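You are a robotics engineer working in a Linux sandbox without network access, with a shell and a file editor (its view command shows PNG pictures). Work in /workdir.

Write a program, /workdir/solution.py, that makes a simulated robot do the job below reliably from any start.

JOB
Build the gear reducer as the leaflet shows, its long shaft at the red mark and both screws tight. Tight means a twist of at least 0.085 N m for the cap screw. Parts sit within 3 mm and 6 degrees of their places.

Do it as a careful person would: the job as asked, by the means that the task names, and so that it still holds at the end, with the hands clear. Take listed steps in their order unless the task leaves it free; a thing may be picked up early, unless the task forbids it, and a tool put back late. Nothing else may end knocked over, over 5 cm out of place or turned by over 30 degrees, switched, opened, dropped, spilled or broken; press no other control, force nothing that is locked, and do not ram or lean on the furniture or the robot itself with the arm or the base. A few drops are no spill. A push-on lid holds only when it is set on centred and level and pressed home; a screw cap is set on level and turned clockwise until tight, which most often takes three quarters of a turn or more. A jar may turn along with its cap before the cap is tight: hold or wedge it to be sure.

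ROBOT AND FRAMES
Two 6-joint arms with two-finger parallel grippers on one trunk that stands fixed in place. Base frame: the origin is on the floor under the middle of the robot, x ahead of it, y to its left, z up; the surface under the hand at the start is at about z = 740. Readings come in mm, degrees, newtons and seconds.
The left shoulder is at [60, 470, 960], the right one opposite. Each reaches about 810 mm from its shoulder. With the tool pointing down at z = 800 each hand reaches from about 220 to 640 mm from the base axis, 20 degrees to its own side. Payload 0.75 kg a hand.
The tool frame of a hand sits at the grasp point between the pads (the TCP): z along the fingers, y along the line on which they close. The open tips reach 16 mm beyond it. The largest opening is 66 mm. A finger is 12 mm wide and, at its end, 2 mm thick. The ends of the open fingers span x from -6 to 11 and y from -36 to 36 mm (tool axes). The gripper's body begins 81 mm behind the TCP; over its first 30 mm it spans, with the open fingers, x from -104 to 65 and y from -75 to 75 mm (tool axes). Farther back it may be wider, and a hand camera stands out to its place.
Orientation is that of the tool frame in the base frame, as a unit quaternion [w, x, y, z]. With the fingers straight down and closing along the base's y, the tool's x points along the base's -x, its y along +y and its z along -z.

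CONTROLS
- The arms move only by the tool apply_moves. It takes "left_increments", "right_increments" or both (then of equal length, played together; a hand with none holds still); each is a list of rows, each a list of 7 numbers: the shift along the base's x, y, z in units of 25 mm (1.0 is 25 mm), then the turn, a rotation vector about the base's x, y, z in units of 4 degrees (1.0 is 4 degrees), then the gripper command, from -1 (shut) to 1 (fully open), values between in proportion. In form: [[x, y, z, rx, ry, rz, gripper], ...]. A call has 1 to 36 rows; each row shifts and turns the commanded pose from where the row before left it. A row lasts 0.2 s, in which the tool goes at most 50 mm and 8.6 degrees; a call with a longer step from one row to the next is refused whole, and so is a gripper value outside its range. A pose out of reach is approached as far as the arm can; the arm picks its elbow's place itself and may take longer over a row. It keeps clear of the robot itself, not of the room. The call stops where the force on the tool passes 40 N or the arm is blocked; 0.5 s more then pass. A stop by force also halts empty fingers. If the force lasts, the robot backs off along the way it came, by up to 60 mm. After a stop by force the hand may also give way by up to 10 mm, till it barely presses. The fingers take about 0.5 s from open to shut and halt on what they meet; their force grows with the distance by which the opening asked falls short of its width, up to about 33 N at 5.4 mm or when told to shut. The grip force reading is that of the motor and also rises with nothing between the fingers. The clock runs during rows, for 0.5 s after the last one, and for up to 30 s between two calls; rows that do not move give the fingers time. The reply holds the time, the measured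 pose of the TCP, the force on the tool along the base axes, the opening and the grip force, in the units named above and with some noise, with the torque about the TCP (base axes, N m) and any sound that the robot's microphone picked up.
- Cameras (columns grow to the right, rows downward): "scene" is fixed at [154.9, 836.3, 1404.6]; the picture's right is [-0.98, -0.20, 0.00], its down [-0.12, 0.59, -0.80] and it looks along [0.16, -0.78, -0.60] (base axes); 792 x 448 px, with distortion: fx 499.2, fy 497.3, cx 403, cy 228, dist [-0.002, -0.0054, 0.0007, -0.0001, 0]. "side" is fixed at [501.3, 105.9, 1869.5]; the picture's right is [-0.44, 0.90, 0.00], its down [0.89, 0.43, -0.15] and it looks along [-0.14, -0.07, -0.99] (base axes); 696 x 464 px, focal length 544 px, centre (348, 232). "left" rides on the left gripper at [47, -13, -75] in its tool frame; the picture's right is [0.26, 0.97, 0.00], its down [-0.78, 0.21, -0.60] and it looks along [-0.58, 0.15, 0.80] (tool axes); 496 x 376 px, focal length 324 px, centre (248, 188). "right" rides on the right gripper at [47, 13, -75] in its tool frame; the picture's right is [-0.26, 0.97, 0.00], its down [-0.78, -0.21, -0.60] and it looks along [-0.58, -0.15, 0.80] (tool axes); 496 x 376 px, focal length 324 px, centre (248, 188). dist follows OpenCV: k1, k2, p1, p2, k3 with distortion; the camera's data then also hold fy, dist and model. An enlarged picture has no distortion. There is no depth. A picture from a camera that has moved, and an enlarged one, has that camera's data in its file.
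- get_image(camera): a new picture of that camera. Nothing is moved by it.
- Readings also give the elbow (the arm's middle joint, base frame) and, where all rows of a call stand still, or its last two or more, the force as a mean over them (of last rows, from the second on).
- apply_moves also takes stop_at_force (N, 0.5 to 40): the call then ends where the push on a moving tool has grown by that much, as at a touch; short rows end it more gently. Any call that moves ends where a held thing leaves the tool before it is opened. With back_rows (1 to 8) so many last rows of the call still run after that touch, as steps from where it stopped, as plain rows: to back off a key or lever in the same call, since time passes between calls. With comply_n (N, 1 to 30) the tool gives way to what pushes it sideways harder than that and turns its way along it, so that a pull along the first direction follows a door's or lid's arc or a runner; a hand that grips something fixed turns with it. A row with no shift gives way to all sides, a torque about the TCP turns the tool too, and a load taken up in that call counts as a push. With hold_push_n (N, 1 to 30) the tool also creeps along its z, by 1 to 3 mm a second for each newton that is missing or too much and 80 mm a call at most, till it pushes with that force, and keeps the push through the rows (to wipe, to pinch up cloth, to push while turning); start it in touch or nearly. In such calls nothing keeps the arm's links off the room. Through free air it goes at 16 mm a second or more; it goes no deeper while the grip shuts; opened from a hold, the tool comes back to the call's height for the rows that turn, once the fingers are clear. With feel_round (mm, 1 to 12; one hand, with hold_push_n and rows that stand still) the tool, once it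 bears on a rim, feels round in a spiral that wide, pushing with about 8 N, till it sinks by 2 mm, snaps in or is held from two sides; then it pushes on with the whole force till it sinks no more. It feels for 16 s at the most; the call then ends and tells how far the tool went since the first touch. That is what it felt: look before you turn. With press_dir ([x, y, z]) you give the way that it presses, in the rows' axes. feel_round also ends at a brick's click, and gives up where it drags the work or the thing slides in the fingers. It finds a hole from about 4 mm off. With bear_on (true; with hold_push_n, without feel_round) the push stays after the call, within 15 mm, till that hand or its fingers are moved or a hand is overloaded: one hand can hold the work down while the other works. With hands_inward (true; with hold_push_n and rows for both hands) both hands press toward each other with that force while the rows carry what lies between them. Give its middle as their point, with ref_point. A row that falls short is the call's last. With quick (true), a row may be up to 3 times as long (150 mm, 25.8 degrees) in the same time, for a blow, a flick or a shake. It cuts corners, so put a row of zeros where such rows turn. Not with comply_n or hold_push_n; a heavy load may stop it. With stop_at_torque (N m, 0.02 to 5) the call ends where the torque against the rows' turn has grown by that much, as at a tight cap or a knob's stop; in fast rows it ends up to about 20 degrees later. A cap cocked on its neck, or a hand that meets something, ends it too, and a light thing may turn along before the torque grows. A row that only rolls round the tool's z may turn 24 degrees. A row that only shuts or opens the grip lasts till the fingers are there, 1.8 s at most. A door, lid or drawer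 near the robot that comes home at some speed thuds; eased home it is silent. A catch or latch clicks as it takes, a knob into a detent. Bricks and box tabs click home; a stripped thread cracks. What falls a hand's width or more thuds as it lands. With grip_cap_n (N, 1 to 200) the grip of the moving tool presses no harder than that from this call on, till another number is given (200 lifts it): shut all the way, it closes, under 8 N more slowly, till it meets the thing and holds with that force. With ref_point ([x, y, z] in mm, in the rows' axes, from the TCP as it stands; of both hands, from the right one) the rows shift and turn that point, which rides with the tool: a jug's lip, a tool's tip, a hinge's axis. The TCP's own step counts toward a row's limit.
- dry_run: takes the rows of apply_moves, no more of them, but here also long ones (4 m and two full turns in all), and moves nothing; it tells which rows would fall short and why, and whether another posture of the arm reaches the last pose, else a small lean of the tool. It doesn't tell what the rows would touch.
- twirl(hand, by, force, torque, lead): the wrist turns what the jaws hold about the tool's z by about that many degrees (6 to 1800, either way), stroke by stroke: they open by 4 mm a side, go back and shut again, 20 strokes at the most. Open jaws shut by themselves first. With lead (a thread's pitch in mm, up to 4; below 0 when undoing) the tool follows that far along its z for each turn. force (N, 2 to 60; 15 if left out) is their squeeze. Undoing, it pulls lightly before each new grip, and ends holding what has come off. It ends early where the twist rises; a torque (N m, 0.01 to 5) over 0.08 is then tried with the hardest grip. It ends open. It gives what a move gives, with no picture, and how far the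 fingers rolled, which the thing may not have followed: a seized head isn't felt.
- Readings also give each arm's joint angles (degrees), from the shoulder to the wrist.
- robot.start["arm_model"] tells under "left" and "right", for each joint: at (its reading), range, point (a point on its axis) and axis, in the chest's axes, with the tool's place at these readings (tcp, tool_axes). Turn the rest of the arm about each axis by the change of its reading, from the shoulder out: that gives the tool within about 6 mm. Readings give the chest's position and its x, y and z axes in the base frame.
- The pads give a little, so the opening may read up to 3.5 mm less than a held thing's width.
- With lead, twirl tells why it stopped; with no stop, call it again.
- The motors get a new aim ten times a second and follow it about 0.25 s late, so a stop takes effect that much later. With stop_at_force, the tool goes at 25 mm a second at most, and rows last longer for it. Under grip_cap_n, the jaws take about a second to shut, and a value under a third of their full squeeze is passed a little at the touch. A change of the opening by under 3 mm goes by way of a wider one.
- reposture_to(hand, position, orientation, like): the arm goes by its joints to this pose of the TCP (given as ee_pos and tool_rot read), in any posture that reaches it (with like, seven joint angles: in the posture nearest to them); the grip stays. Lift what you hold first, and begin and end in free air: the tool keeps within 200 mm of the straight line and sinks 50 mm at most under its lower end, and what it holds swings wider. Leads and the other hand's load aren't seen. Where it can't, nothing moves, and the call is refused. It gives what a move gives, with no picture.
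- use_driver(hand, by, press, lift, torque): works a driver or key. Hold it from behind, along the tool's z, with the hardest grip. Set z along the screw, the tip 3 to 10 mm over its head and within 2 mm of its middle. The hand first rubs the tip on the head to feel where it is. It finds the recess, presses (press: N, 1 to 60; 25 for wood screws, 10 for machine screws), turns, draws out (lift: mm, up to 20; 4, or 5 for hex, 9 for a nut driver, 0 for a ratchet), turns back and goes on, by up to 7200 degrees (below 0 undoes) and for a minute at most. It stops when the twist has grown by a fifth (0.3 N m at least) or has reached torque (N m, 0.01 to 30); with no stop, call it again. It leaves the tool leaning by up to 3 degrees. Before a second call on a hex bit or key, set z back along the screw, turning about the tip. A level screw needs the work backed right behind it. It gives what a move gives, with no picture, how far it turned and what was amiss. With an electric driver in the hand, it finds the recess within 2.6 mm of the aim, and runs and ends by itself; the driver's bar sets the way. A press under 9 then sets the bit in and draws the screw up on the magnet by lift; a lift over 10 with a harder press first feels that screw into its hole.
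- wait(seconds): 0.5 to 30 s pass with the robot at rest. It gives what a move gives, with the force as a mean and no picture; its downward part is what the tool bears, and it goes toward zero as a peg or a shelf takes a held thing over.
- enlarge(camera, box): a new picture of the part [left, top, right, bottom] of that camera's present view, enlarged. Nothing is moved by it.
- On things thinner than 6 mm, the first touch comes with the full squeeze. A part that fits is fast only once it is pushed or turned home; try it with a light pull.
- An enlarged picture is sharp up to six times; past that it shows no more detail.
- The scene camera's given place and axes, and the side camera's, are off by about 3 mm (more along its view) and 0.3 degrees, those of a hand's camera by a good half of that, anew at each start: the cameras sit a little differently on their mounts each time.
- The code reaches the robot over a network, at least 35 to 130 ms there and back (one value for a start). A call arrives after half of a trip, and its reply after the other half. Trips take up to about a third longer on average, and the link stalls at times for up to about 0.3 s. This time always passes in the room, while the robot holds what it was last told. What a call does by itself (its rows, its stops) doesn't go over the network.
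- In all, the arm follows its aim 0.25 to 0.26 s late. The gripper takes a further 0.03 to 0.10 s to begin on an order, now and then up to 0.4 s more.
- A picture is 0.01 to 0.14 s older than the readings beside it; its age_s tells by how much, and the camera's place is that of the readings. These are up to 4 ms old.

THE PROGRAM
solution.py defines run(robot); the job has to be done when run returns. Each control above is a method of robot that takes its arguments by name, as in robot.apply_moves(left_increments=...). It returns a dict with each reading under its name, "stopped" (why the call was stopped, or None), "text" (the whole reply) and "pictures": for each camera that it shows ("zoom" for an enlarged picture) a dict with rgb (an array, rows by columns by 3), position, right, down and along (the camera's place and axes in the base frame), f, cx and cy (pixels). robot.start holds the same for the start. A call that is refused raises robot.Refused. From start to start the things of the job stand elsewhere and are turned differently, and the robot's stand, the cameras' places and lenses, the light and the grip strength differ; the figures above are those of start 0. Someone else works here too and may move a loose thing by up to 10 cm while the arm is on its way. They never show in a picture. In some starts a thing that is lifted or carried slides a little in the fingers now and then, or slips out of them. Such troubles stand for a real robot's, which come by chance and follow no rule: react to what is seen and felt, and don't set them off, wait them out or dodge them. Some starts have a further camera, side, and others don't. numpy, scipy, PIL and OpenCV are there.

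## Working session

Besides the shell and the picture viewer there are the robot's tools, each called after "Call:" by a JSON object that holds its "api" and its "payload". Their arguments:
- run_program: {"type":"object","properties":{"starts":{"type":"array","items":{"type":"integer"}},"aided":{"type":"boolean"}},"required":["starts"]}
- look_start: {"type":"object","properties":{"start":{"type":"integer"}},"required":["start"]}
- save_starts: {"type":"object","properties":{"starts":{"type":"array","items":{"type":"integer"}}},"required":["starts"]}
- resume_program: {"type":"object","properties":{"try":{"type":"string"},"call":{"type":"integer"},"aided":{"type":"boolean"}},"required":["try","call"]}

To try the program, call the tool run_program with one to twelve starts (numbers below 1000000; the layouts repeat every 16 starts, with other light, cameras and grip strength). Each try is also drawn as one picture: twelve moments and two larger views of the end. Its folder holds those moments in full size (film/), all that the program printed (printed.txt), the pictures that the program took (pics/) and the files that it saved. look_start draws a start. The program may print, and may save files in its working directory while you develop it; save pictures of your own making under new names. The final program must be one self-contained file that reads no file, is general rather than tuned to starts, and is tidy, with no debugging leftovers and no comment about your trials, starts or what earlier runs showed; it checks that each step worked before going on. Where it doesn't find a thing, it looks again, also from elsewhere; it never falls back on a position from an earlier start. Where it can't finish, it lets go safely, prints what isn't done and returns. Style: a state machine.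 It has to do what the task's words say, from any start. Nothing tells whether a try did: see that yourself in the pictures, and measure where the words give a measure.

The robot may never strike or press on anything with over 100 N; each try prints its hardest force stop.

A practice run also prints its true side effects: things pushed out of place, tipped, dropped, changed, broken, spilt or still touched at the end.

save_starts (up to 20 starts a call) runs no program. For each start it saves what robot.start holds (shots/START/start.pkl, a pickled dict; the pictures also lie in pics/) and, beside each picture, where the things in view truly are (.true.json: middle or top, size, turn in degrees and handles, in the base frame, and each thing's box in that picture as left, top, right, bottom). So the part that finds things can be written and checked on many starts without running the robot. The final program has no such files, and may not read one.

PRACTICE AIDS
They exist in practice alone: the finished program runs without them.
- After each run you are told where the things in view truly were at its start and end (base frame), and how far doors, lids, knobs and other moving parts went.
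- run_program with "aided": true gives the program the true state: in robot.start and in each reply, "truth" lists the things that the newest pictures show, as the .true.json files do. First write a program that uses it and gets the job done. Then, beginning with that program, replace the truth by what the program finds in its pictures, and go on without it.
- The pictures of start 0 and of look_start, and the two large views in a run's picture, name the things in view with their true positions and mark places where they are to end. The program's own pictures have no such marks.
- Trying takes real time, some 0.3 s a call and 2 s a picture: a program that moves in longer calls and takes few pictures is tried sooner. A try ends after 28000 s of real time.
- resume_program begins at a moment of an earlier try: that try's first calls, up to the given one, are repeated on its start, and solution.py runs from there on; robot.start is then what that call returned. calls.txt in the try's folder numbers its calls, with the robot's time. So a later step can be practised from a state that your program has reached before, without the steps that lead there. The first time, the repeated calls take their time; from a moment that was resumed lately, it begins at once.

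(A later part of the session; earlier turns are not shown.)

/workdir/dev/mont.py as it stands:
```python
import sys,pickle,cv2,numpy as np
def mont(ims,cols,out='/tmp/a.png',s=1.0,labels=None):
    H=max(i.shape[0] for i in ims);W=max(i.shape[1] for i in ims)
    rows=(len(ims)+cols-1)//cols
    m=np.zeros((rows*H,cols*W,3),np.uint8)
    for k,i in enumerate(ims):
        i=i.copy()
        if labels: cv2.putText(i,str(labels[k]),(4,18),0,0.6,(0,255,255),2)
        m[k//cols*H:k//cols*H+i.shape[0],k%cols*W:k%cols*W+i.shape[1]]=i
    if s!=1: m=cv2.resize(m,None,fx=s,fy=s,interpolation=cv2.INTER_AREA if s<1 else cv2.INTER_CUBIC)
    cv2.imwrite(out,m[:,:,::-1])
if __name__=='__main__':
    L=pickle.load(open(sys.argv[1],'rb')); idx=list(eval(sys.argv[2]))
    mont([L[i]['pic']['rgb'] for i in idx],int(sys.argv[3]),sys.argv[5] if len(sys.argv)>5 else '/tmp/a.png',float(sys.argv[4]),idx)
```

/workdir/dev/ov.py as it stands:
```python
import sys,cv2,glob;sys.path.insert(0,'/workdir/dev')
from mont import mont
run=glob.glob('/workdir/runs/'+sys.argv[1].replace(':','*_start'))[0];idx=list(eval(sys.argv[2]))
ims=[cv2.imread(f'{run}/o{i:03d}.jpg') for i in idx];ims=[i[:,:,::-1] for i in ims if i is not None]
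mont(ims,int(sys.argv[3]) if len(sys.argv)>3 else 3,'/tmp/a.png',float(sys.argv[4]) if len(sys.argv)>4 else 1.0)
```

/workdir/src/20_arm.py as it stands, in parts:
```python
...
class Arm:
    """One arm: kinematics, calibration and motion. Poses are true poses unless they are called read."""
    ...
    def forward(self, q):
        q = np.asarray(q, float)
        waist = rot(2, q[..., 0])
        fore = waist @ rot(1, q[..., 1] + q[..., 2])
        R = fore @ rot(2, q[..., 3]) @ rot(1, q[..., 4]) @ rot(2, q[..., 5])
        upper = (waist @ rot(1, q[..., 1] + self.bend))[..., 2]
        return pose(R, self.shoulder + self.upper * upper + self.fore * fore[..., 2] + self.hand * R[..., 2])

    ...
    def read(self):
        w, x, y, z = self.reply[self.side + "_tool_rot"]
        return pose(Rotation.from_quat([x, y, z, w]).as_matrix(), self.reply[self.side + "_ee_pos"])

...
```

View /tmp/a.png

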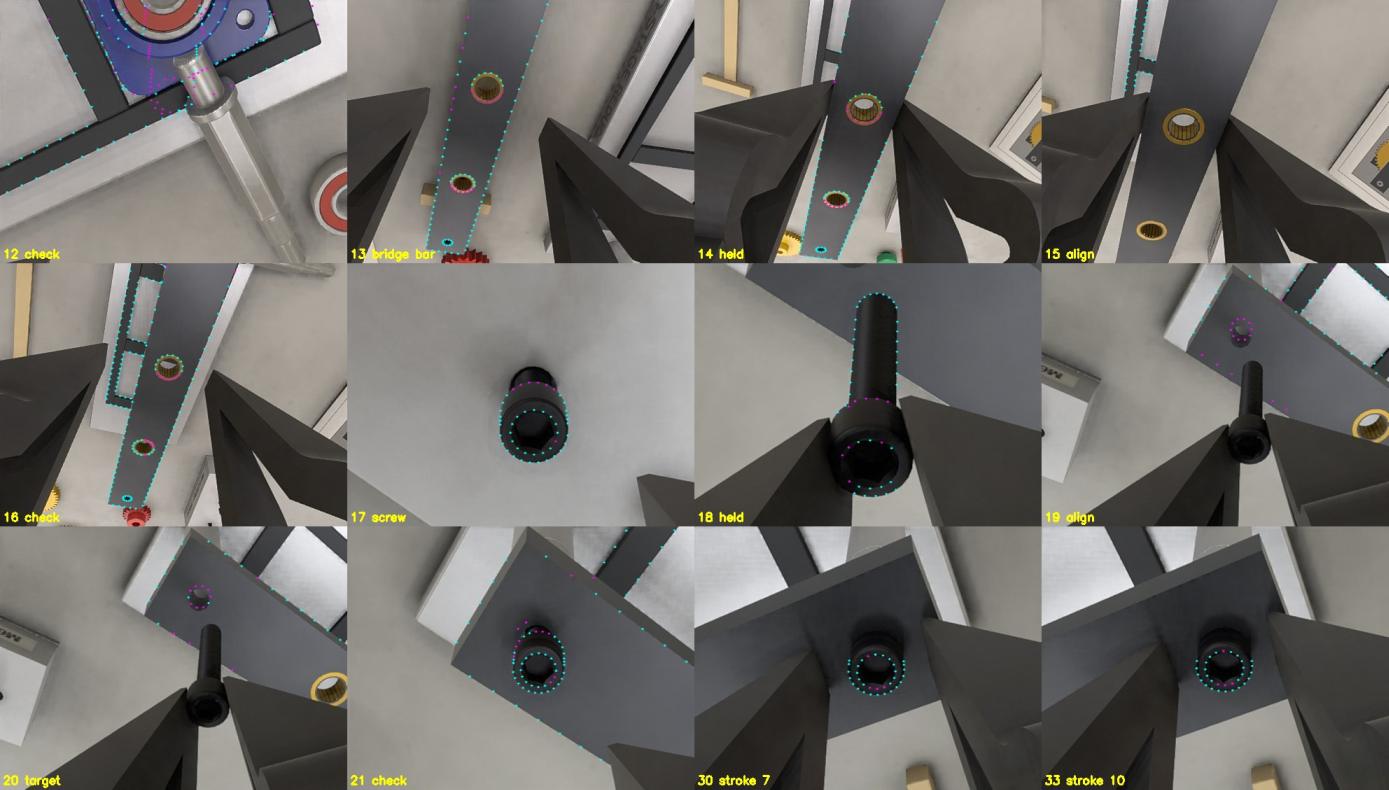

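```bash
cd /workdir; grep -n -i "stop" runs/018_start80/calls.txt | head -5 | cut -c1-400; sed -n '86,96p' runs/018_start80/calls.txt | cut -c1-200; python3 - <<'E'
exec(open('/workdir/dev/lib.py').read())
L=pickle.load(open('runs/018_start80/log.pkl','rb'))
s0=pickle.load(open('shots/0/start.pkl','rb'))
class R: start=s0
a=Arm(R,'left')
M=[m for m in L['moves'] if m[6]=='long shaft']
for side,here,path,aim,there,speed,load,F,Mo,free in M: print(a.forward(here)[:3,3],a.forward(path[-1])[:3,3],a.forward(aim)[:3,3],a.forward(there)[:3,3],speed,F,path[-1])
E
sed -n '4,36p' runs/018_start64/printed.txt | cut -c1-200 | grep -v "^grasp\|^held"
```

```text
86 160.7 s apply_moves
87 162.2 s apply_moves
88 167.6 s apply_moves
89 167.7 s enlarge
90 167.8 s enlarge
91 169.8 s apply_moves
92 170.9 s apply_moves
93 171.8 s apply_moves
94 173.0 s apply_moves
95 175.5 s apply_moves
96 177.5 s apply_moves
[475.58 337.91 812.85] [475.56 337.77 824.84] [483.09 335.45 841.55] [473.68 338.01 821.55] 4 [ 0.1 -0.7 -4.3] [-17.03  29.27  94.9   -1.6   58.97  -5.21]
[473.68 338.01 821.55] [473.65 337.76 843.52] [480.52 335.65 860.19] [473.17 338.31 844.05] 10 [ 0.7 -0.5 -3.6] [-17.04  27.39  94.    -1.7   62.3   -5.2 ]
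[473.17 338.31 844.05] [404.56 114.06 867.91] [404.85 112.29 871.4 ] [410.88 110.42 878.34] 25.0 [ 3.8 -2.7 14. ] [-45.32  35.87  73.81  -1.59  73.55  -6.48]
[410.88 110.42 878.34] [404.21 114.76 851.58] [404.56 112.94 855.05] [412.98 109.42 875.24] 7 [ 3.  -2.1 31.8] [-45.26  37.08  74.96  -1.7   71.38  -6.38]
[412.98 109.42 875.24] [404.22 114.78 849.08] [403.22 113.56 852.64] [412.58 109.72 875.34] 20.0 [-0.6  1.3 38.4] [-45.26  37.28  75.12  -1.7   71.02  -6.38]
[412.58 109.72 875.34] [404.22 114.78 849.08] [403.22 113.56 852.64] [412.18 109.62 875.64] 20.0 [-1.   1.2  4.7] [-45.26  37.28  75.12  -1.7   71.02  -6.38]
===== blue housing left 0.36 0.0 280.0 280.0 53 92.3
inspect blue housing 0.8 94 [-0.25  0.02  0.01  1.07  1.37  0.74] [o1]
base 1.0 74 [-0.02  0.14  0.03 -0.24  0.18  0.04] [o3]
   tilt [-0.64  0.77] [-5.09 -4.23 -0.01  2.44 -0.92  4.84] [-2.8  2.6  4.6] [-5.55 -4.6  -0.04 -0.51  0.07  4.44] [ 6.1 -6.  -2.3] [-0.3  -0.58 -0.26  0.19  0.49  2.14] [-3.7  3.3  4. ]
   tilt [-0.64  0.77] [-5.23 -4.57 -0.01  3.43 -3.01  6.04] [ 0.5 -0.9  4.9] [-5.23 -4.56 -0.29  0.41 -0.37  4.12] [ 5.1 -5.2 -3.1] [-0.38 -0.52 -0.25  0.87  0.93  3.43] [-5.4  5.9  9.1]
   tilt [-0.64  0.77] [-5.03 -4.29  0.15  1.44 -4.63  4.47] [ 0.8 -0.5  4.3] [-5.3  -4.5  -0.68  0.83 -1.17  3.71] [ 7.  -6.  -3.7] [-0.37 -0.68 -0.16  1.48 -0.79  3.36] [-3.3  3.7  6.1]
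   tilt [-0.64  0.77] [-5.05 -3.98  0.16  1.69 -3.03  3.99] [-2.   1.7  1. ] [-5.35 -4.9  -0.62  1.25 -0.23  4.81] [ 5.3 -5.7 -2.1] [-0.53 -0.7   0.23  1.94  0.28  3.56] [-2.9  4.2  6.1]
   tilt [-0.64  0.77] [-4.79 -4.19  0.15  2.14 -2.15  4.53] [-0.1  1.6  1.9] [-5.55 -4.46  0.06  2.05  1.29  5.8 ] [ 5.8 -4.7 -0.9] [-0.41 -0.36 -0.15 -0.36 -0.84  3.3 ] [-3.7  4.4  4.9]
FAILED the blue housing hangs 3 mm above its place
check 0.79 100 [-0.45 -0.22  6.8   0.97 -1.36  4.25] 1.0 59 [o4] [([400.0, 106.0, 769.0], 4.0, 0)]
===== bearing left 0.44 0.0 270.0 40.0 101 184.8
inspect bearing 0.69 75 [ 0.06  0.03 -0.    1.03  1.5   1.43] [o5]
base 0.41 43 [-0.27  0.88 -0.59 -0.26 -0.42  1.6 ] [o7]
   tilt [-0.11  0.99] [-9.69 -0.93  0.05  0.84 -5.5  13.16] [-0.3  1.2 10.5] [-9.28 -0.95  0.18  0.13  0.08 10.16] [ 4.3 -3.9  0.3] [-0.3  -0.23 -0.01  0.04  1.68  8.83] [-4.6  5.6  5.8]
   tilt [-0.11  0.99] [-9.38 -1.26  0.09  0.72 -5.82 12.24] [-2.1  1.3  8.6] [-9.38 -1.24 -0.2   0.06  0.56  8.91] [ 4.7 -4.5 -0.3] [-0.25 -0.09 -0.    0.59  1.15  7.5 ] [-5.6  4.9  5.5]
   tilt [-0.11  0.99] [-9.38 -1.02 -0.06  0.96 -5.12 10.7 ] [ 0.7 -1.4  8.7] [-8.98 -1.27 -0.05 -1.13  1.11  8.33] [ 3.  -2.8 -1.2] [-0.2   0.07  0.16 -0.46  0.55  7.38] [-4.9  5.   4. ]
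   tilt [-0.11  0.99] [-9.58 -1.12 -0.07  1.28 -5.45 10.76] [-1.5  0.4  9.2] [-9.23 -1.04 -0.2  -0.62  1.9   8.45] [ 4.  -2.6 -1.9] [-0.25 -0.08 -0.26 -0.67  0.7   7.5 ] [-5.3  4.8  4.5]
   tilt [-0.11  0.99] [-9.33 -1.11 -0.17  0.48 -4.75 10.5 ] [-1.3  1.8  8.2] [-9.38 -0.98  0.05 -0.94  1.82  8.38] [ 4.3 -5.1 -1.3] [-0.3   0.01 -0.1  -0.21  0.96  7.5 ] [-5.4  5.4  5.1]
FAILED the bearing hangs 7 mm above its place
check 0.81 87 [ -0.9   -1.97 129.9   -0.86  -0.7    3.34] 0.55 83 [o8] [([399.0, 107.0, 776.0], 34.0, 5)]
===== long shaft left 0.0 0.0 80.0 50.0 152 274.8
inspect long shaft 0.58 43 [ 0.37  0.05 -0.   -2.54 -0.9  -2.36] [o9]
base 0.51 120 [ 0.06 -0.23  0.57 -0.09  0.74  0.21] [o11]
   straight [-0.12  0.17  0.12 -0.4  -0.62 18.79] [-0.14 -0.29 -0.03  0.58  0.25 12.65] [-0.8  0.3  1.6]
   down [ 0.01  0.07 -0.18  0.42  1.01  4.79] [0.1 0.2 2.2]
   down [ 0.39 -0.08 -0.08  0.32  2.81  4.42] [-0.5  0.7 12.6]
FAILED the long shaft sticks 4 mm above its place
```

```bash
cd /workdir; for s in 65 69 73 75; do grep -B3 "RESULT housing feel.*OUT" runs/018_start$s/printed.txt | cut -c1-150; done; echo; grep -h -B1 "RESULT housing feel.* in" runs/018_start*/printed.txt | grep -c felt; grep -A3 "===== bearing" runs/018_start75/printed.txt | cut -c1-200;  grep -A12 "===== bearing" runs/018_start67/printed.txt | cut -c1-200; python3 dev/ov.py 018:67 "[11,12,14,16]" 4 0.7; cp /tmp/a.png /tmp/b.png; python3 dev/ov.py 018:80 "[9,10,11]" 4 0.7;  python3 - <<'E'
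import cv2,numpy as np
a=cv2.imread('/tmp/a.png');b=cv2.imread('/tmp/b.png');c=cv2.resize(cv2.imread('/workdir/runs/018_start75/o011.jpg'),(347,263))
a=np.pad(a,((0,0),(0,b.shape[1]-a.shape[1]),(0,0)));a[:263,-347:]=c[:a.shape[0]]
cv2.imwrite('/tmp/a.png',np.vstack([a,b]))
E
```

```text
 trial feel [-1.05  0.44 -0.41]
   straight [-0.12  0.02  0.15  0.13 -0.6   6.11] [-0.14 -0.79 -0.35  1.36 -0.82  4.33] [ 1.9 -2.   8.7]
   felt [  0.02  -1.59   1.9  -11.95 -16.43   4.45] None 1.0]]
RESULT housing feel 30.0 OUT 4.45 [  0.01  -1.59   1.49 -13.13 -15.9    4.45] 22.7
 trial feel [-0.32  0.89  0.14]
   straight [ 0.09 -0.15  0.13 -0.49  0.22  6.71] [ 0.76  0.65 -0.14 -2.07  3.61  3.91] [ 1.4 -1.1  4.5]
   felt [ 1.46  1.15 -0.72  1.46  2.67  3.5 ] None .0001, 1.0]]
RESULT housing feel 10.0 OUT 3.5 [ 1.46  1.15 -0.58  1.13  3.56  3.5 ] 22.1
--
 trial feel [-0.37  0.22  0.18]
   straight [-0.6  -0.6   0.05  2.62 -2.28  3.48] [ 0.36  0.54  0.04 -2.68  1.09  2.42] [-1.6  1.5  2.7]
   felt [ 1.44  1.56  0.62 -6.4   0.5   2.17] None .0001, 1.0]]
RESULT housing feel 10.0 OUT 2.17 [ 0.46  0.43  0.73 -6.38  0.69  2.01] 28.2
 trial feel [ 0.89 -1.29 -0.48]
   straight [-0.1   0.01  0.35 -0.    0.51  6.6 ] [ 0.49 -0.33 -0.2   0.49  0.85  3.82] [-0.6 -1.   6.3]
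   felt [ 0.98 -0.26  1.69  9.59  6.99  3.88] None 1.0]]
RESULT housing feel 10.0 OUT 3.88 [ 0.98 -0.26  1.21 10.54  5.62  3.88] 21.3
 trial feel [-0.12 -0.65 -0.42]
   straight [0.28 0.01 0.42 0.03 2.11 4.78] [-0.59 -0.28 -0.37  0.58 -3.79  4.55] [-4.3  7.   1.3]
   felt [-0.82  0.33 -1.78  1.49 -8.85  1.54] None .0001, 1.0]]
RESULT housing feel 25.0 OUT 1.54 [-1.34 -1.07 -0.1   1.24 -7.11  1.92] 28.7
--
 trial feel [-1.03 -0.41 -0.27]
   straight [ 0.11  0.11 -0.01 -0.91  0.89  5.26] [-0.61 -0.48  0.09  1.96 -2.95  4.78] [-1.6  2.7  1.3]
   felt [-2.16 -1.11  0.17  6.5  -8.64  3.01] None 1.0]]
RESULT housing feel 25.0 OUT 3.01 [-2.16 -1.11 -0.1   5.43 -9.08  3.01] 26.4

23
===== bearing right 0.42 0.0 260.0 140.0 178 407.8
inspect bearing 0.89 94 [-0.04  0.06 -0.    0.96  1.52  0.95] [o11]
grasp [  2.03 -10.16 -20.04] open 0.0
Traceback (most recent call last):
===== bearing left 4.54 20.0 110.0 80.0 168 366.5
inspect bearing 0.85 92 [-0.17  0.07  0.    0.83 -0.94  0.77] [o11]
grasp [ 0.75 -0.01 -0.09] open 25.1
held 0.69 70 [ 0.34 -0.06 -0.   -0.31  0.88  2.05] [o12]
base 0.42 50 [ 0.08 -0.15 -0.27 -1.06 -1.02 -0.46] [o13]
 trial tilt [-0.46  0.02 -0.03]
   tilt [ 0.11 -0.99] [ 9.51  1.02 -0.11  0.48  5.39 11.13] [-1.   1.   5.7] [ 9.11  1.23 -0.23 -0.33 -1.49  9.27] [ 4.8 -4.6 -1.6] [ 0.98  0.07 -0.29 -0.91  1.5  11.38] [-4.5  4.6  5.8]
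RESULT bearing tilt 20.0 OUT 11.38 [ 0.98  0.07 -0.33 -1.37  1.51 11.38] 13.6
 trial feel [-0.3   1.15  0.25]
   straight [ 0.25 -0.01 -0.02 -0.29  1.12 12.04] [ 0.53  0.18  0.02 -0.03  1.77 10.53] [-7.3  5.1  6.1]
   felt [-0.27  0.52 -0.23  0.88 -0.67  7.67] stopped in row 3 (left hand): it sank and bears again, or is held from two sides; the commanded pose is now the measured one .0001, 1.0]]|stopped in row 3
RESULT bearing feel 20.0 OUT 7.67 [0.45 0.27 0.33 0.71 1.27 7.49] 22.8
 trial tilt [ 0.41  0.52 -0.33]
```

View /tmp/a.png

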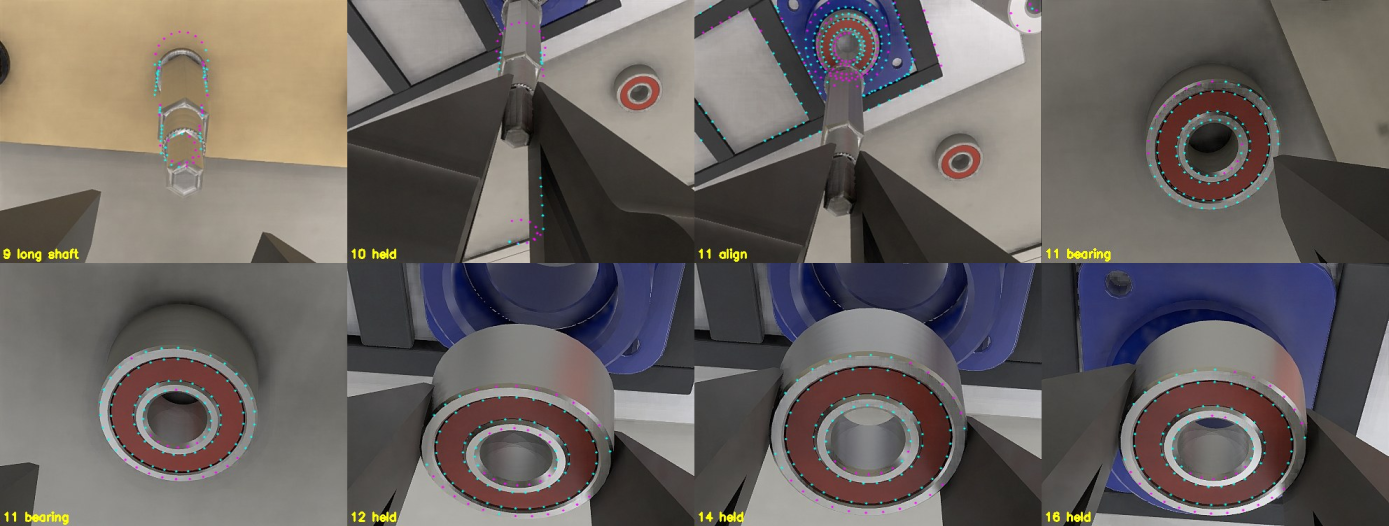

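```bash
cd /workdir; ls; wc -l src/*.py dev/*.py; cat dev/mk.sh; ls runs | head -80
```

```text
__pycache__
dev
pics
runs
shots
solution.py
src
start0
   130 src/10_geometry.py
    41 src/15_dev.py
   178 src/20_arm.py
   197 src/30_edges.py
   200 src/40_shapes.py
   167 src/50_bench.py
    66 src/60_plan.py
   107 src/70_fitting.py
    69 dev/basefit.py
    37 dev/explore.py
    48 dev/fit.py
    17 dev/kin.py
    46 dev/lib.py
    14 dev/mont.py
     5 dev/ov.py
    59 dev/shape.py
    30 dev/stub.py
    29 dev/test_calib.py
    59 dev/test_geom.py
    20 dev/test_hand.py
   135 dev/test_rest.py
    82 dev/test_skill.py
   156 dev/test_x1.py
  1892 total
#!/bin/bash
# usage: dev/mk.sh test_file [max src number]   -> solution.py = src + test
cd /workdir; python3 - "$@" <<'P'
import sys,glob
parts=[open(f).read() for f in sorted(glob.glob('src/*.py'))]
if len(sys.argv)>1: parts+=[open(f).read() for f in sys.argv[1:]]
open('solution.py','w').write(''.join(parts))
P
python3 -m py_compile solution.py
002_start0
003_start0
004_start0
005_start0
006_start0
007_start0
008_start0
009_start0
010_start0
011_start0
011_start4
011_start9
012_start3
012_start9
013_start0
014_start0
015_start32
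015_start48
017_start0
017_start16
017_start32
017_start48
018_start112
018_start64
018_start65
018_start66
018_start67
018_start68
018_start69
018_start71
018_start73
018_start75
018_start80
018_start96
```

```bash
cd /workdir; cat src/10_geometry.py src/15_dev.py src/20_arm.py
```

```text
import cv2
import numpy as np
from scipy.optimize import least_squares
from scipy.spatial import ConvexHull
from scipy.spatial.transform import Rotation

inv = np.linalg.inv
norm = np.linalg.norm


class Setback(Exception):
    """A step did not work out; the state machine decides what to do about it."""


# ---------------------------------------------------------------- geometry (mm, degrees, 4 x 4 poses)

def pose(R=None, p=(0, 0, 0)):
    R = np.eye(3) if R is None else np.asarray(R)
    T = np.zeros(np.broadcast_shapes(R.shape[:-2], np.shape(p)[:-1]) + (4, 4))
    T[..., :3, :3], T[..., :3, 3], T[..., 3, 3] = R, p, 1
    return T


def rot(axis, degrees):
    """Rotation matrices about x (0), y (1) or z (2)."""
    a = np.radians(degrees)
    i, j = (axis + 1) % 3, (axis + 2) % 3
    R = np.zeros(np.shape(a) + (3, 3))
    R[..., axis, axis] = 1
    R[..., i, i] = R[..., j, j] = np.cos(a)
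    R[..., j, i], R[..., i, j] = np.sin(a), -np.sin(a)
    return R


def shift(x=0.0, y=0.0, z=0.0):
    return pose(p=(x, y, z))


def spin(degrees):
    return pose(rot(2, degrees))


def upright(p, yaw=0.0):
    return pose(rot(2, yaw), p)


def from_twist(x):
    return pose(Rotation.from_rotvec(x[:3], degrees=True).as_matrix(), x[3:6])


def turn_of(R):
    return Rotation.from_matrix(R[..., :3, :3]).as_rotvec(degrees=True)


def to_twist(T):
    return np.concatenate([turn_of(T), T[..., :3, 3]], -1)


def carry(T, points):
    return np.asarray(points, float) @ np.swapaxes(T[..., :3, :3], -1, -2) + T[..., None, :3, 3]


def yaw_of(T):
    return np.degrees(np.arctan2(T[..., 1, 0] - T[..., 0, 1], T[..., 0, 0] + T[..., 1, 1]))


def tilt_of(T):
    return np.degrees(np.arccos(np.clip(T[..., 2, 2], -1, 1)))


def wrap(angle, period=360.0):
    return (angle + period / 2) % period - period / 2


def unit(degrees):
    a = np.radians(degrees)
    return np.stack([np.cos(a), np.sin(a)], -1)


def between(A, B, share):
    """The pose that lies this share of the way from A to B."""
    R = Rotation.from_rotvec(turn_of(B @ inv(A)) * share, degrees=True).as_matrix()
    return pose(R @ A[:3, :3], A[:3, 3] + (B[:3, 3] - A[:3, 3]) * share)


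class Solid:
    """A convex body, kept as its corners and its bounding planes."""

    def __init__(self, corners):
        self.corners = np.asarray(corners, float)
        self.planes = np.unique(ConvexHull(self.corners).equations.round(5), axis=0)

    def depth(self, points):
        """About the distance of the points from the body; negative inside."""
        return (points @ self.planes[:, :3].T + self.planes[:, 3]).max(-1)

    def hides(self, points, eye, margin):
        """Which points the body, grown by the margin, hides from the eye."""
        start = points @ self.planes[:, :3].T + self.planes[:, 3] - margin
        slope = (eye - points) @ self.planes[:, :3].T
        slope[np.abs(slope) < 1e-9] = 1e-9
        t = -start / slope
        enter = np.where(slope < 0, t, 0).max(1)
        leave = np.where(slope > 0, t, 1).min(1)
        return enter < leave


def prism(outline, z0, z1):
    return Solid([[x, y, z] for x, y in outline for z in (z0, z1)])


def cylinder(radius, z0, z1, x=0.0, y=0.0):
    return prism(polygon(radius, 16) + [x, y], z0, z1)


def rectangle(x0, x1, y0, y1):
    return np.array([[x0, y0], [x1, y0], [x1, y1], [x0, y1]], float)


def rounded(half_x, half_y, radius):
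    corners = rectangle(radius - half_x, half_x - radius, radius - half_y, half_y - radius)
    return np.vstack([corner + radius * unit(180 + 90 * k + np.linspace(0, 90, 4)) for k, corner in enumerate(corners)])


def polygon(radius, count=24):
    return radius * unit(np.arange(count) * 360 / count)


def block(x0, x1, y0, y1, z0, z1):
    return prism(rectangle(x0, x1, y0, y1), z0, z1)
#devblock
import pickle, time
np.set_printoptions(suppress=True, precision=2, linewidth=190)
SHOTS = [0]; MOVES = []; PRESSES = []
def say(*a):
    print(*[round(float(x), 2) if isinstance(x, (float, np.floating)) else tuple(round(float(y), 1) for y in x) if isinstance(x, tuple) else x for x in a])
def show(tag, v, *items):
    im = (255 * (v.rgb / 255) ** .8).astype(np.uint8).copy()
    for model, T, others in items:
        E = visible_edges(v, model, T, list(others))
        if len(E) == 0: continue
        L = inv(v.T) @ T; scale = v.focal / carry(L, E[:, :3])[:, 2].mean(); noise = np.hypot(.45, .1 * scale)
        f, n, c = v.search(L, E, max(2, .4 * model.grain * scale)); U = v.project(carry(L, E[:, :3])); good = (abs(((f - U) * n).sum(1)) < 2 * noise) & (c > 5)
        for u, g in zip(U, good): cv2.circle(im, tuple(int(k) for k in np.round(u * 8)), 8, (0, 255, 255) if g else (255, 0, 255), -1, cv2.LINE_AA, 3)
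    SHOTS[0] += 1
    cv2.putText(im, "%d %s" % (SHOTS[0], tag), (4, 368), 0, .55, (255, 255, 0), 2)
    cv2.imwrite("o%03d.jpg" % SHOTS[0], im[:, :, ::-1], [1, 88])
    return "[o%d]" % SHOTS[0]
class Counted:
    def __init__(self, robot, start=None, calls=0):
        self._robot, self.start, self.Refused, self.calls, self.last = robot, start or robot.start, robot.Refused, calls, robot.start
    def __getattr__(self, name):
        def call(**k):
            self.calls += 1
            self.last = getattr(self._robot, name)(**k) if True else None
            if "t" in self.last: self.t = self.last["t"]
            return self.last
        return call
def checkpoint(robot, obj):
    named = {id(v): k for k, v in globals().items() if isinstance(v, (type, Shape)) and k.isidentifier() and (not isinstance(v, type) or v.__module__ == __name__)}
    class P(pickle.Pickler):
        def persistent_id(self, o): return "robot" if o is robot else named.get(id(o))
    with open("ck_%03d.pkl" % robot.calls, "wb") as f: P(f).dump((robot.start, robot.calls, obj))
    return "<ck %d t %.0f>" % (robot.calls, robot.__dict__.get("t", 0))
def restore(robot, path):
    counted = Counted(robot)
    class U(pickle.Unpickler):
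        def persistent_load(self, k): return counted if k == "robot" else globals()[k]
    counted.start, counted.calls, obj = U(open(path, "rb")).load()
    return counted, obj
#enddev


# ---------------------------------------------------------------- the arms

MAX_OPENING = 66.0
JOINT_LEVER = np.array([9.0, 9.0, 6.0, 3.5, 3.5, 1.0])  # mm at the tool for a degree at the joint


class Arm:
    """One arm: kinematics, calibration and motion. Poses are true poses unless they are called read."""

    def __init__(self, robot, side):
        self.robot, self.side = robot, side
        start = robot.start
        model = start["arm_model"][side]
        points = np.array(model["point"]) + start["chest position"]
        tool = pose(Rotation.from_matrix(np.transpose(model["tool_axes"])).as_matrix(),
                    np.add(model["tcp"], start["chest position"]))
        self.shoulder = points[1]
        self.upper, self.fore = norm(points[3] - points[1]), norm(points[5] - points[3])
        self.hand = norm(tool[:3, 3] - points[5])
        self.bend = np.degrees(np.arccos((points[3, 2] - points[1, 2]) / self.upper)) - model["at"][1]
        self.reply = start
        self.mount = inv(self.read()) @ camera_pose(start["pictures"][side])
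        self.errors = np.zeros(18)  # of the joints' zeros, the camera's seat and the arm's own seat
        self.forget_command()
        self.grip = MAX_OPENING
        self.load, self.in_hand = None, None  # the thing that it holds, and its pose in the tool frame

    def forward(self, q):
        q = np.asarray(q, float)
        waist = rot(2, q[..., 0])
        fore = waist @ rot(1, q[..., 1] + q[..., 2])
        R = fore @ rot(2, q[..., 3]) @ rot(1, q[..., 4]) @ rot(2, q[..., 5])
        upper = (waist @ rot(1, q[..., 1] + self.bend))[..., 2]
        return pose(R, self.shoulder + self.upper * upper + self.fore * fore[..., 2] + self.hand * R[..., 2])

    def inverse(self, T):
        """Joint angles, elbow up; a pose that is too far gives the stretched arm."""
        wrist = T[..., :3, 3] - self.hand * T[..., :3, 2] - self.shoulder
        reach = np.minimum(norm(wrist, axis=-1), self.upper + self.fore - 1e-6)
        waist = np.degrees(np.arctan2(wrist[..., 1], wrist[..., 0]))
        line = np.degrees(np.arctan2(norm(wrist[..., :2], axis=-1), wrist[..., 2]))
        rise, fall = (np.degrees(np.arccos(np.clip((a * a + reach ** 2 - b * b) / (2 * a * reach), -1, 1)))
                      for a, b in ((self.upper, self.fore), (self.fore, self.upper)))
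        W = np.swapaxes(rot(2, waist) @ rot(1, line + fall), -1, -2) @ T[..., :3, :3]
        return np.stack([waist, line - rise - self.bend, rise + fall + self.bend,
                         np.degrees(np.arctan2(W[..., 1, 2], W[..., 0, 2])), tilt_of(W),
                         np.degrees(np.arctan2(W[..., 2, 1], -W[..., 2, 0]))], -1)

    def stand(self):
        return pose(p=self.shoulder) @ from_twist(self.errors[12:]) @ pose(p=-self.shoulder)

    def at(self, q):
        """The tool's true pose at these joint readings."""
        return self.stand() @ self.forward(q + self.errors[:6])

    def joints(self, T):
        """The joint readings at which the tool truly has this pose."""
        return self.inverse(inv(self.stand()) @ T) - self.errors[:6]

    def ease(self, T):
        """Degrees to spare at the tightest joint; negative out of reach."""
        q = self.joints(T)
        low, high = [-120, -60, 22, -80, 12, -172], [120, 67, 150, 80, 123, 172]
        return np.minimum(q - low, high - q).min(-1)

    def read(self):
        w, x, y, z = self.reply[self.side + "_tool_rot"]
        return pose(Rotation.from_quat([x, y, z, w]).as_matrix(), self.reply[self.side + "_ee_pos"])

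    def tool(self):
        return self.at(self.inverse(self.read()))

    def lens(self):
        """The camera's pose in the tool frame."""
        return self.mount @ from_twist(self.errors[6:12])

    def opening(self):
        return self.reply[self.side + "_opening"]

    def force(self):
        return np.array(self.reply[self.side + "_wrist_force"])

    def slack(self, q):
        """How far each joint's command has to lead it against gravity, and how much more against friction."""
        upper, fore = (np.sin(np.radians(angle)) for angle in (q[..., 1] + self.bend, q[..., 1] + q[..., 2]))
        hand = (rot(2, -q[..., 0]) @ self.forward(q)[..., :3, :3])[..., 2]
        elbow = 0.42 * fore + 0.1 * hand[..., 0]
        shoulder = np.abs(0.66 * upper + elbow)
        none = np.zeros_like(elbow)
        return (np.stack([none, -1.35 * shoulder, -1.05 * elbow, none, none, none], -1),
                np.stack([none, 0.65 * shoulder, none, none, none, none], -1) + [0.12, 0.22, 0.38, 0.16, 0.2, 0.15])

    def forget_command(self):
        """Takes the commanded pose, which the robot doesn't tell, to be one at which the arm would hang as it does."""
        q = self.inverse(self.read())
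        self.command = self.forward(q + self.slack(q)[0])

    def send(self, commands, **options):
        """Plays read poses as rows; returns why the robot stopped, or None."""
        for first in range(0, len(commands), 36):
            rows = []
            for T in commands[first:first + 36]:
                step = np.r_[(T[:3, 3] - self.command[:3, 3]) / 25, turn_of(T @ inv(self.command)) / 4]
                rows.append(step.tolist() + [2 * self.grip / MAX_OPENING - 1])
                self.command = T
            self.reply = self.robot.apply_moves(**{self.side + "_increments": rows}, **options)
            if self.reply["stopped"]:
                self.command = self.read()
                return self.reply["stopped"]
        return None

    def follow(self, path, speed=40.0, turn=7.0, free=True, **options):
        """Moves along joint readings (rows of six), starting and ending gently, and allows for sag and friction."""
        here = self.inverse(self.read())
        path = np.vstack([here, path])
        sag, friction = self.slack(path)
        aims, heading = [self.inverse(self.command)], np.zeros(6)
        for k in range(1, len(path)):
            step = path[k] - path[k - 1]
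            heading = np.where(np.abs(step) * JOINT_LEVER > 0.2, np.sign(step), heading)
            aims.append(path[k] + sag[k] + friction[k] * heading)
        fine = np.vstack([np.linspace(a, b, 12, endpoint=False) for a, b in zip(aims, aims[1:])] + [aims[-1]])
        poses = self.forward(fine)
        rows = np.maximum(norm(np.diff(poses[:, :3, 3], axis=0), axis=1) / speed,
                          norm(turn_of(poses[1:] @ inv(poses[:-1])), axis=1) / turn)
        progress = np.r_[0, np.cumsum(rows + 1e-6)]
        count = max(int(progress[-1]), 1)
        while True:
            count += 1
            pace = np.minimum(np.minimum(np.arange(1, count + 1) * 0.35, np.arange(count, 0, -1) * 0.25), 1)
            if pace.sum() >= progress[-1]:
                break
        marks = np.cumsum(pace) / pace.sum() * progress[-1]
        stopped = self.send(self.forward(np.stack([np.interp(marks, progress, column) for column in fine.T], 1)), **options)
        there = self.inverse(self.read())
        MOVES.append((self.side, here, path, aims[-1], there, speed, self.load and self.load.shape.name, self.force(), self.reply[self.side + "_moment"], free))  #dev
        if free and not stopped:
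            lag = aims[-1] - there - sag[-1]
            expected = np.where((there - path[-2]) * heading > 0.05, friction[-1] * heading,
                                np.clip(lag, -friction[-1], friction[-1]))
            self.command = self.forward(aims[-1] + 0.6 * (expected - lag))
        return stopped

    def line(self, T, speed=20.0, **options):
        """Moves straight to the pose."""
        here = self.tool()
        count = 1 + int(max(norm(T[:3, 3] - here[:3, 3]) / 15, norm(turn_of(T @ inv(here))) / 10))
        return self.follow(self.joints(np.array([between(here, T, (k + 1) / count) for k in range(count)])),
                           speed, **options)

    def settle(self, T, tolerance=1.0, tries=3):
        """Moves to the pose and makes up for what the soft joints leave over."""
        for _ in range(tries):
            miss = to_twist(inv(T) @ self.tool())
            if norm(miss[3:]) < tolerance and norm(miss[:3]) < max(tolerance, 0.8):
                return
            if self.line(T):
                raise Setback("the %s hand was stopped on its way" % self.side)

    def press(self, motions, force, **options):
        """Bears down with the force while the tool makes these motions, given in the base frame."""
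        before = self.tool()  #dev
        tracked = motions[-1] @ self.command  #dev
        stopped = self.send([motion @ self.command for motion in motions], hold_push_n=force, press_dir=[0, 0, -1], **options)
        self.forget_command()
        PRESSES.append((self.side, len(MOVES), tracked, self.read(), self.command, options))  #dev
        return stopped

    def set_grip(self, opening, **options):
        self.grip = float(np.clip(opening, 0, MAX_OPENING))
        return self.send([self.command] * 2, **options)


def camera_pose(picture):
    axes = np.transpose([picture["right"], picture["down"], picture["along"]])
    return pose(Rotation.from_matrix(axes).as_matrix(), picture["position"])
```

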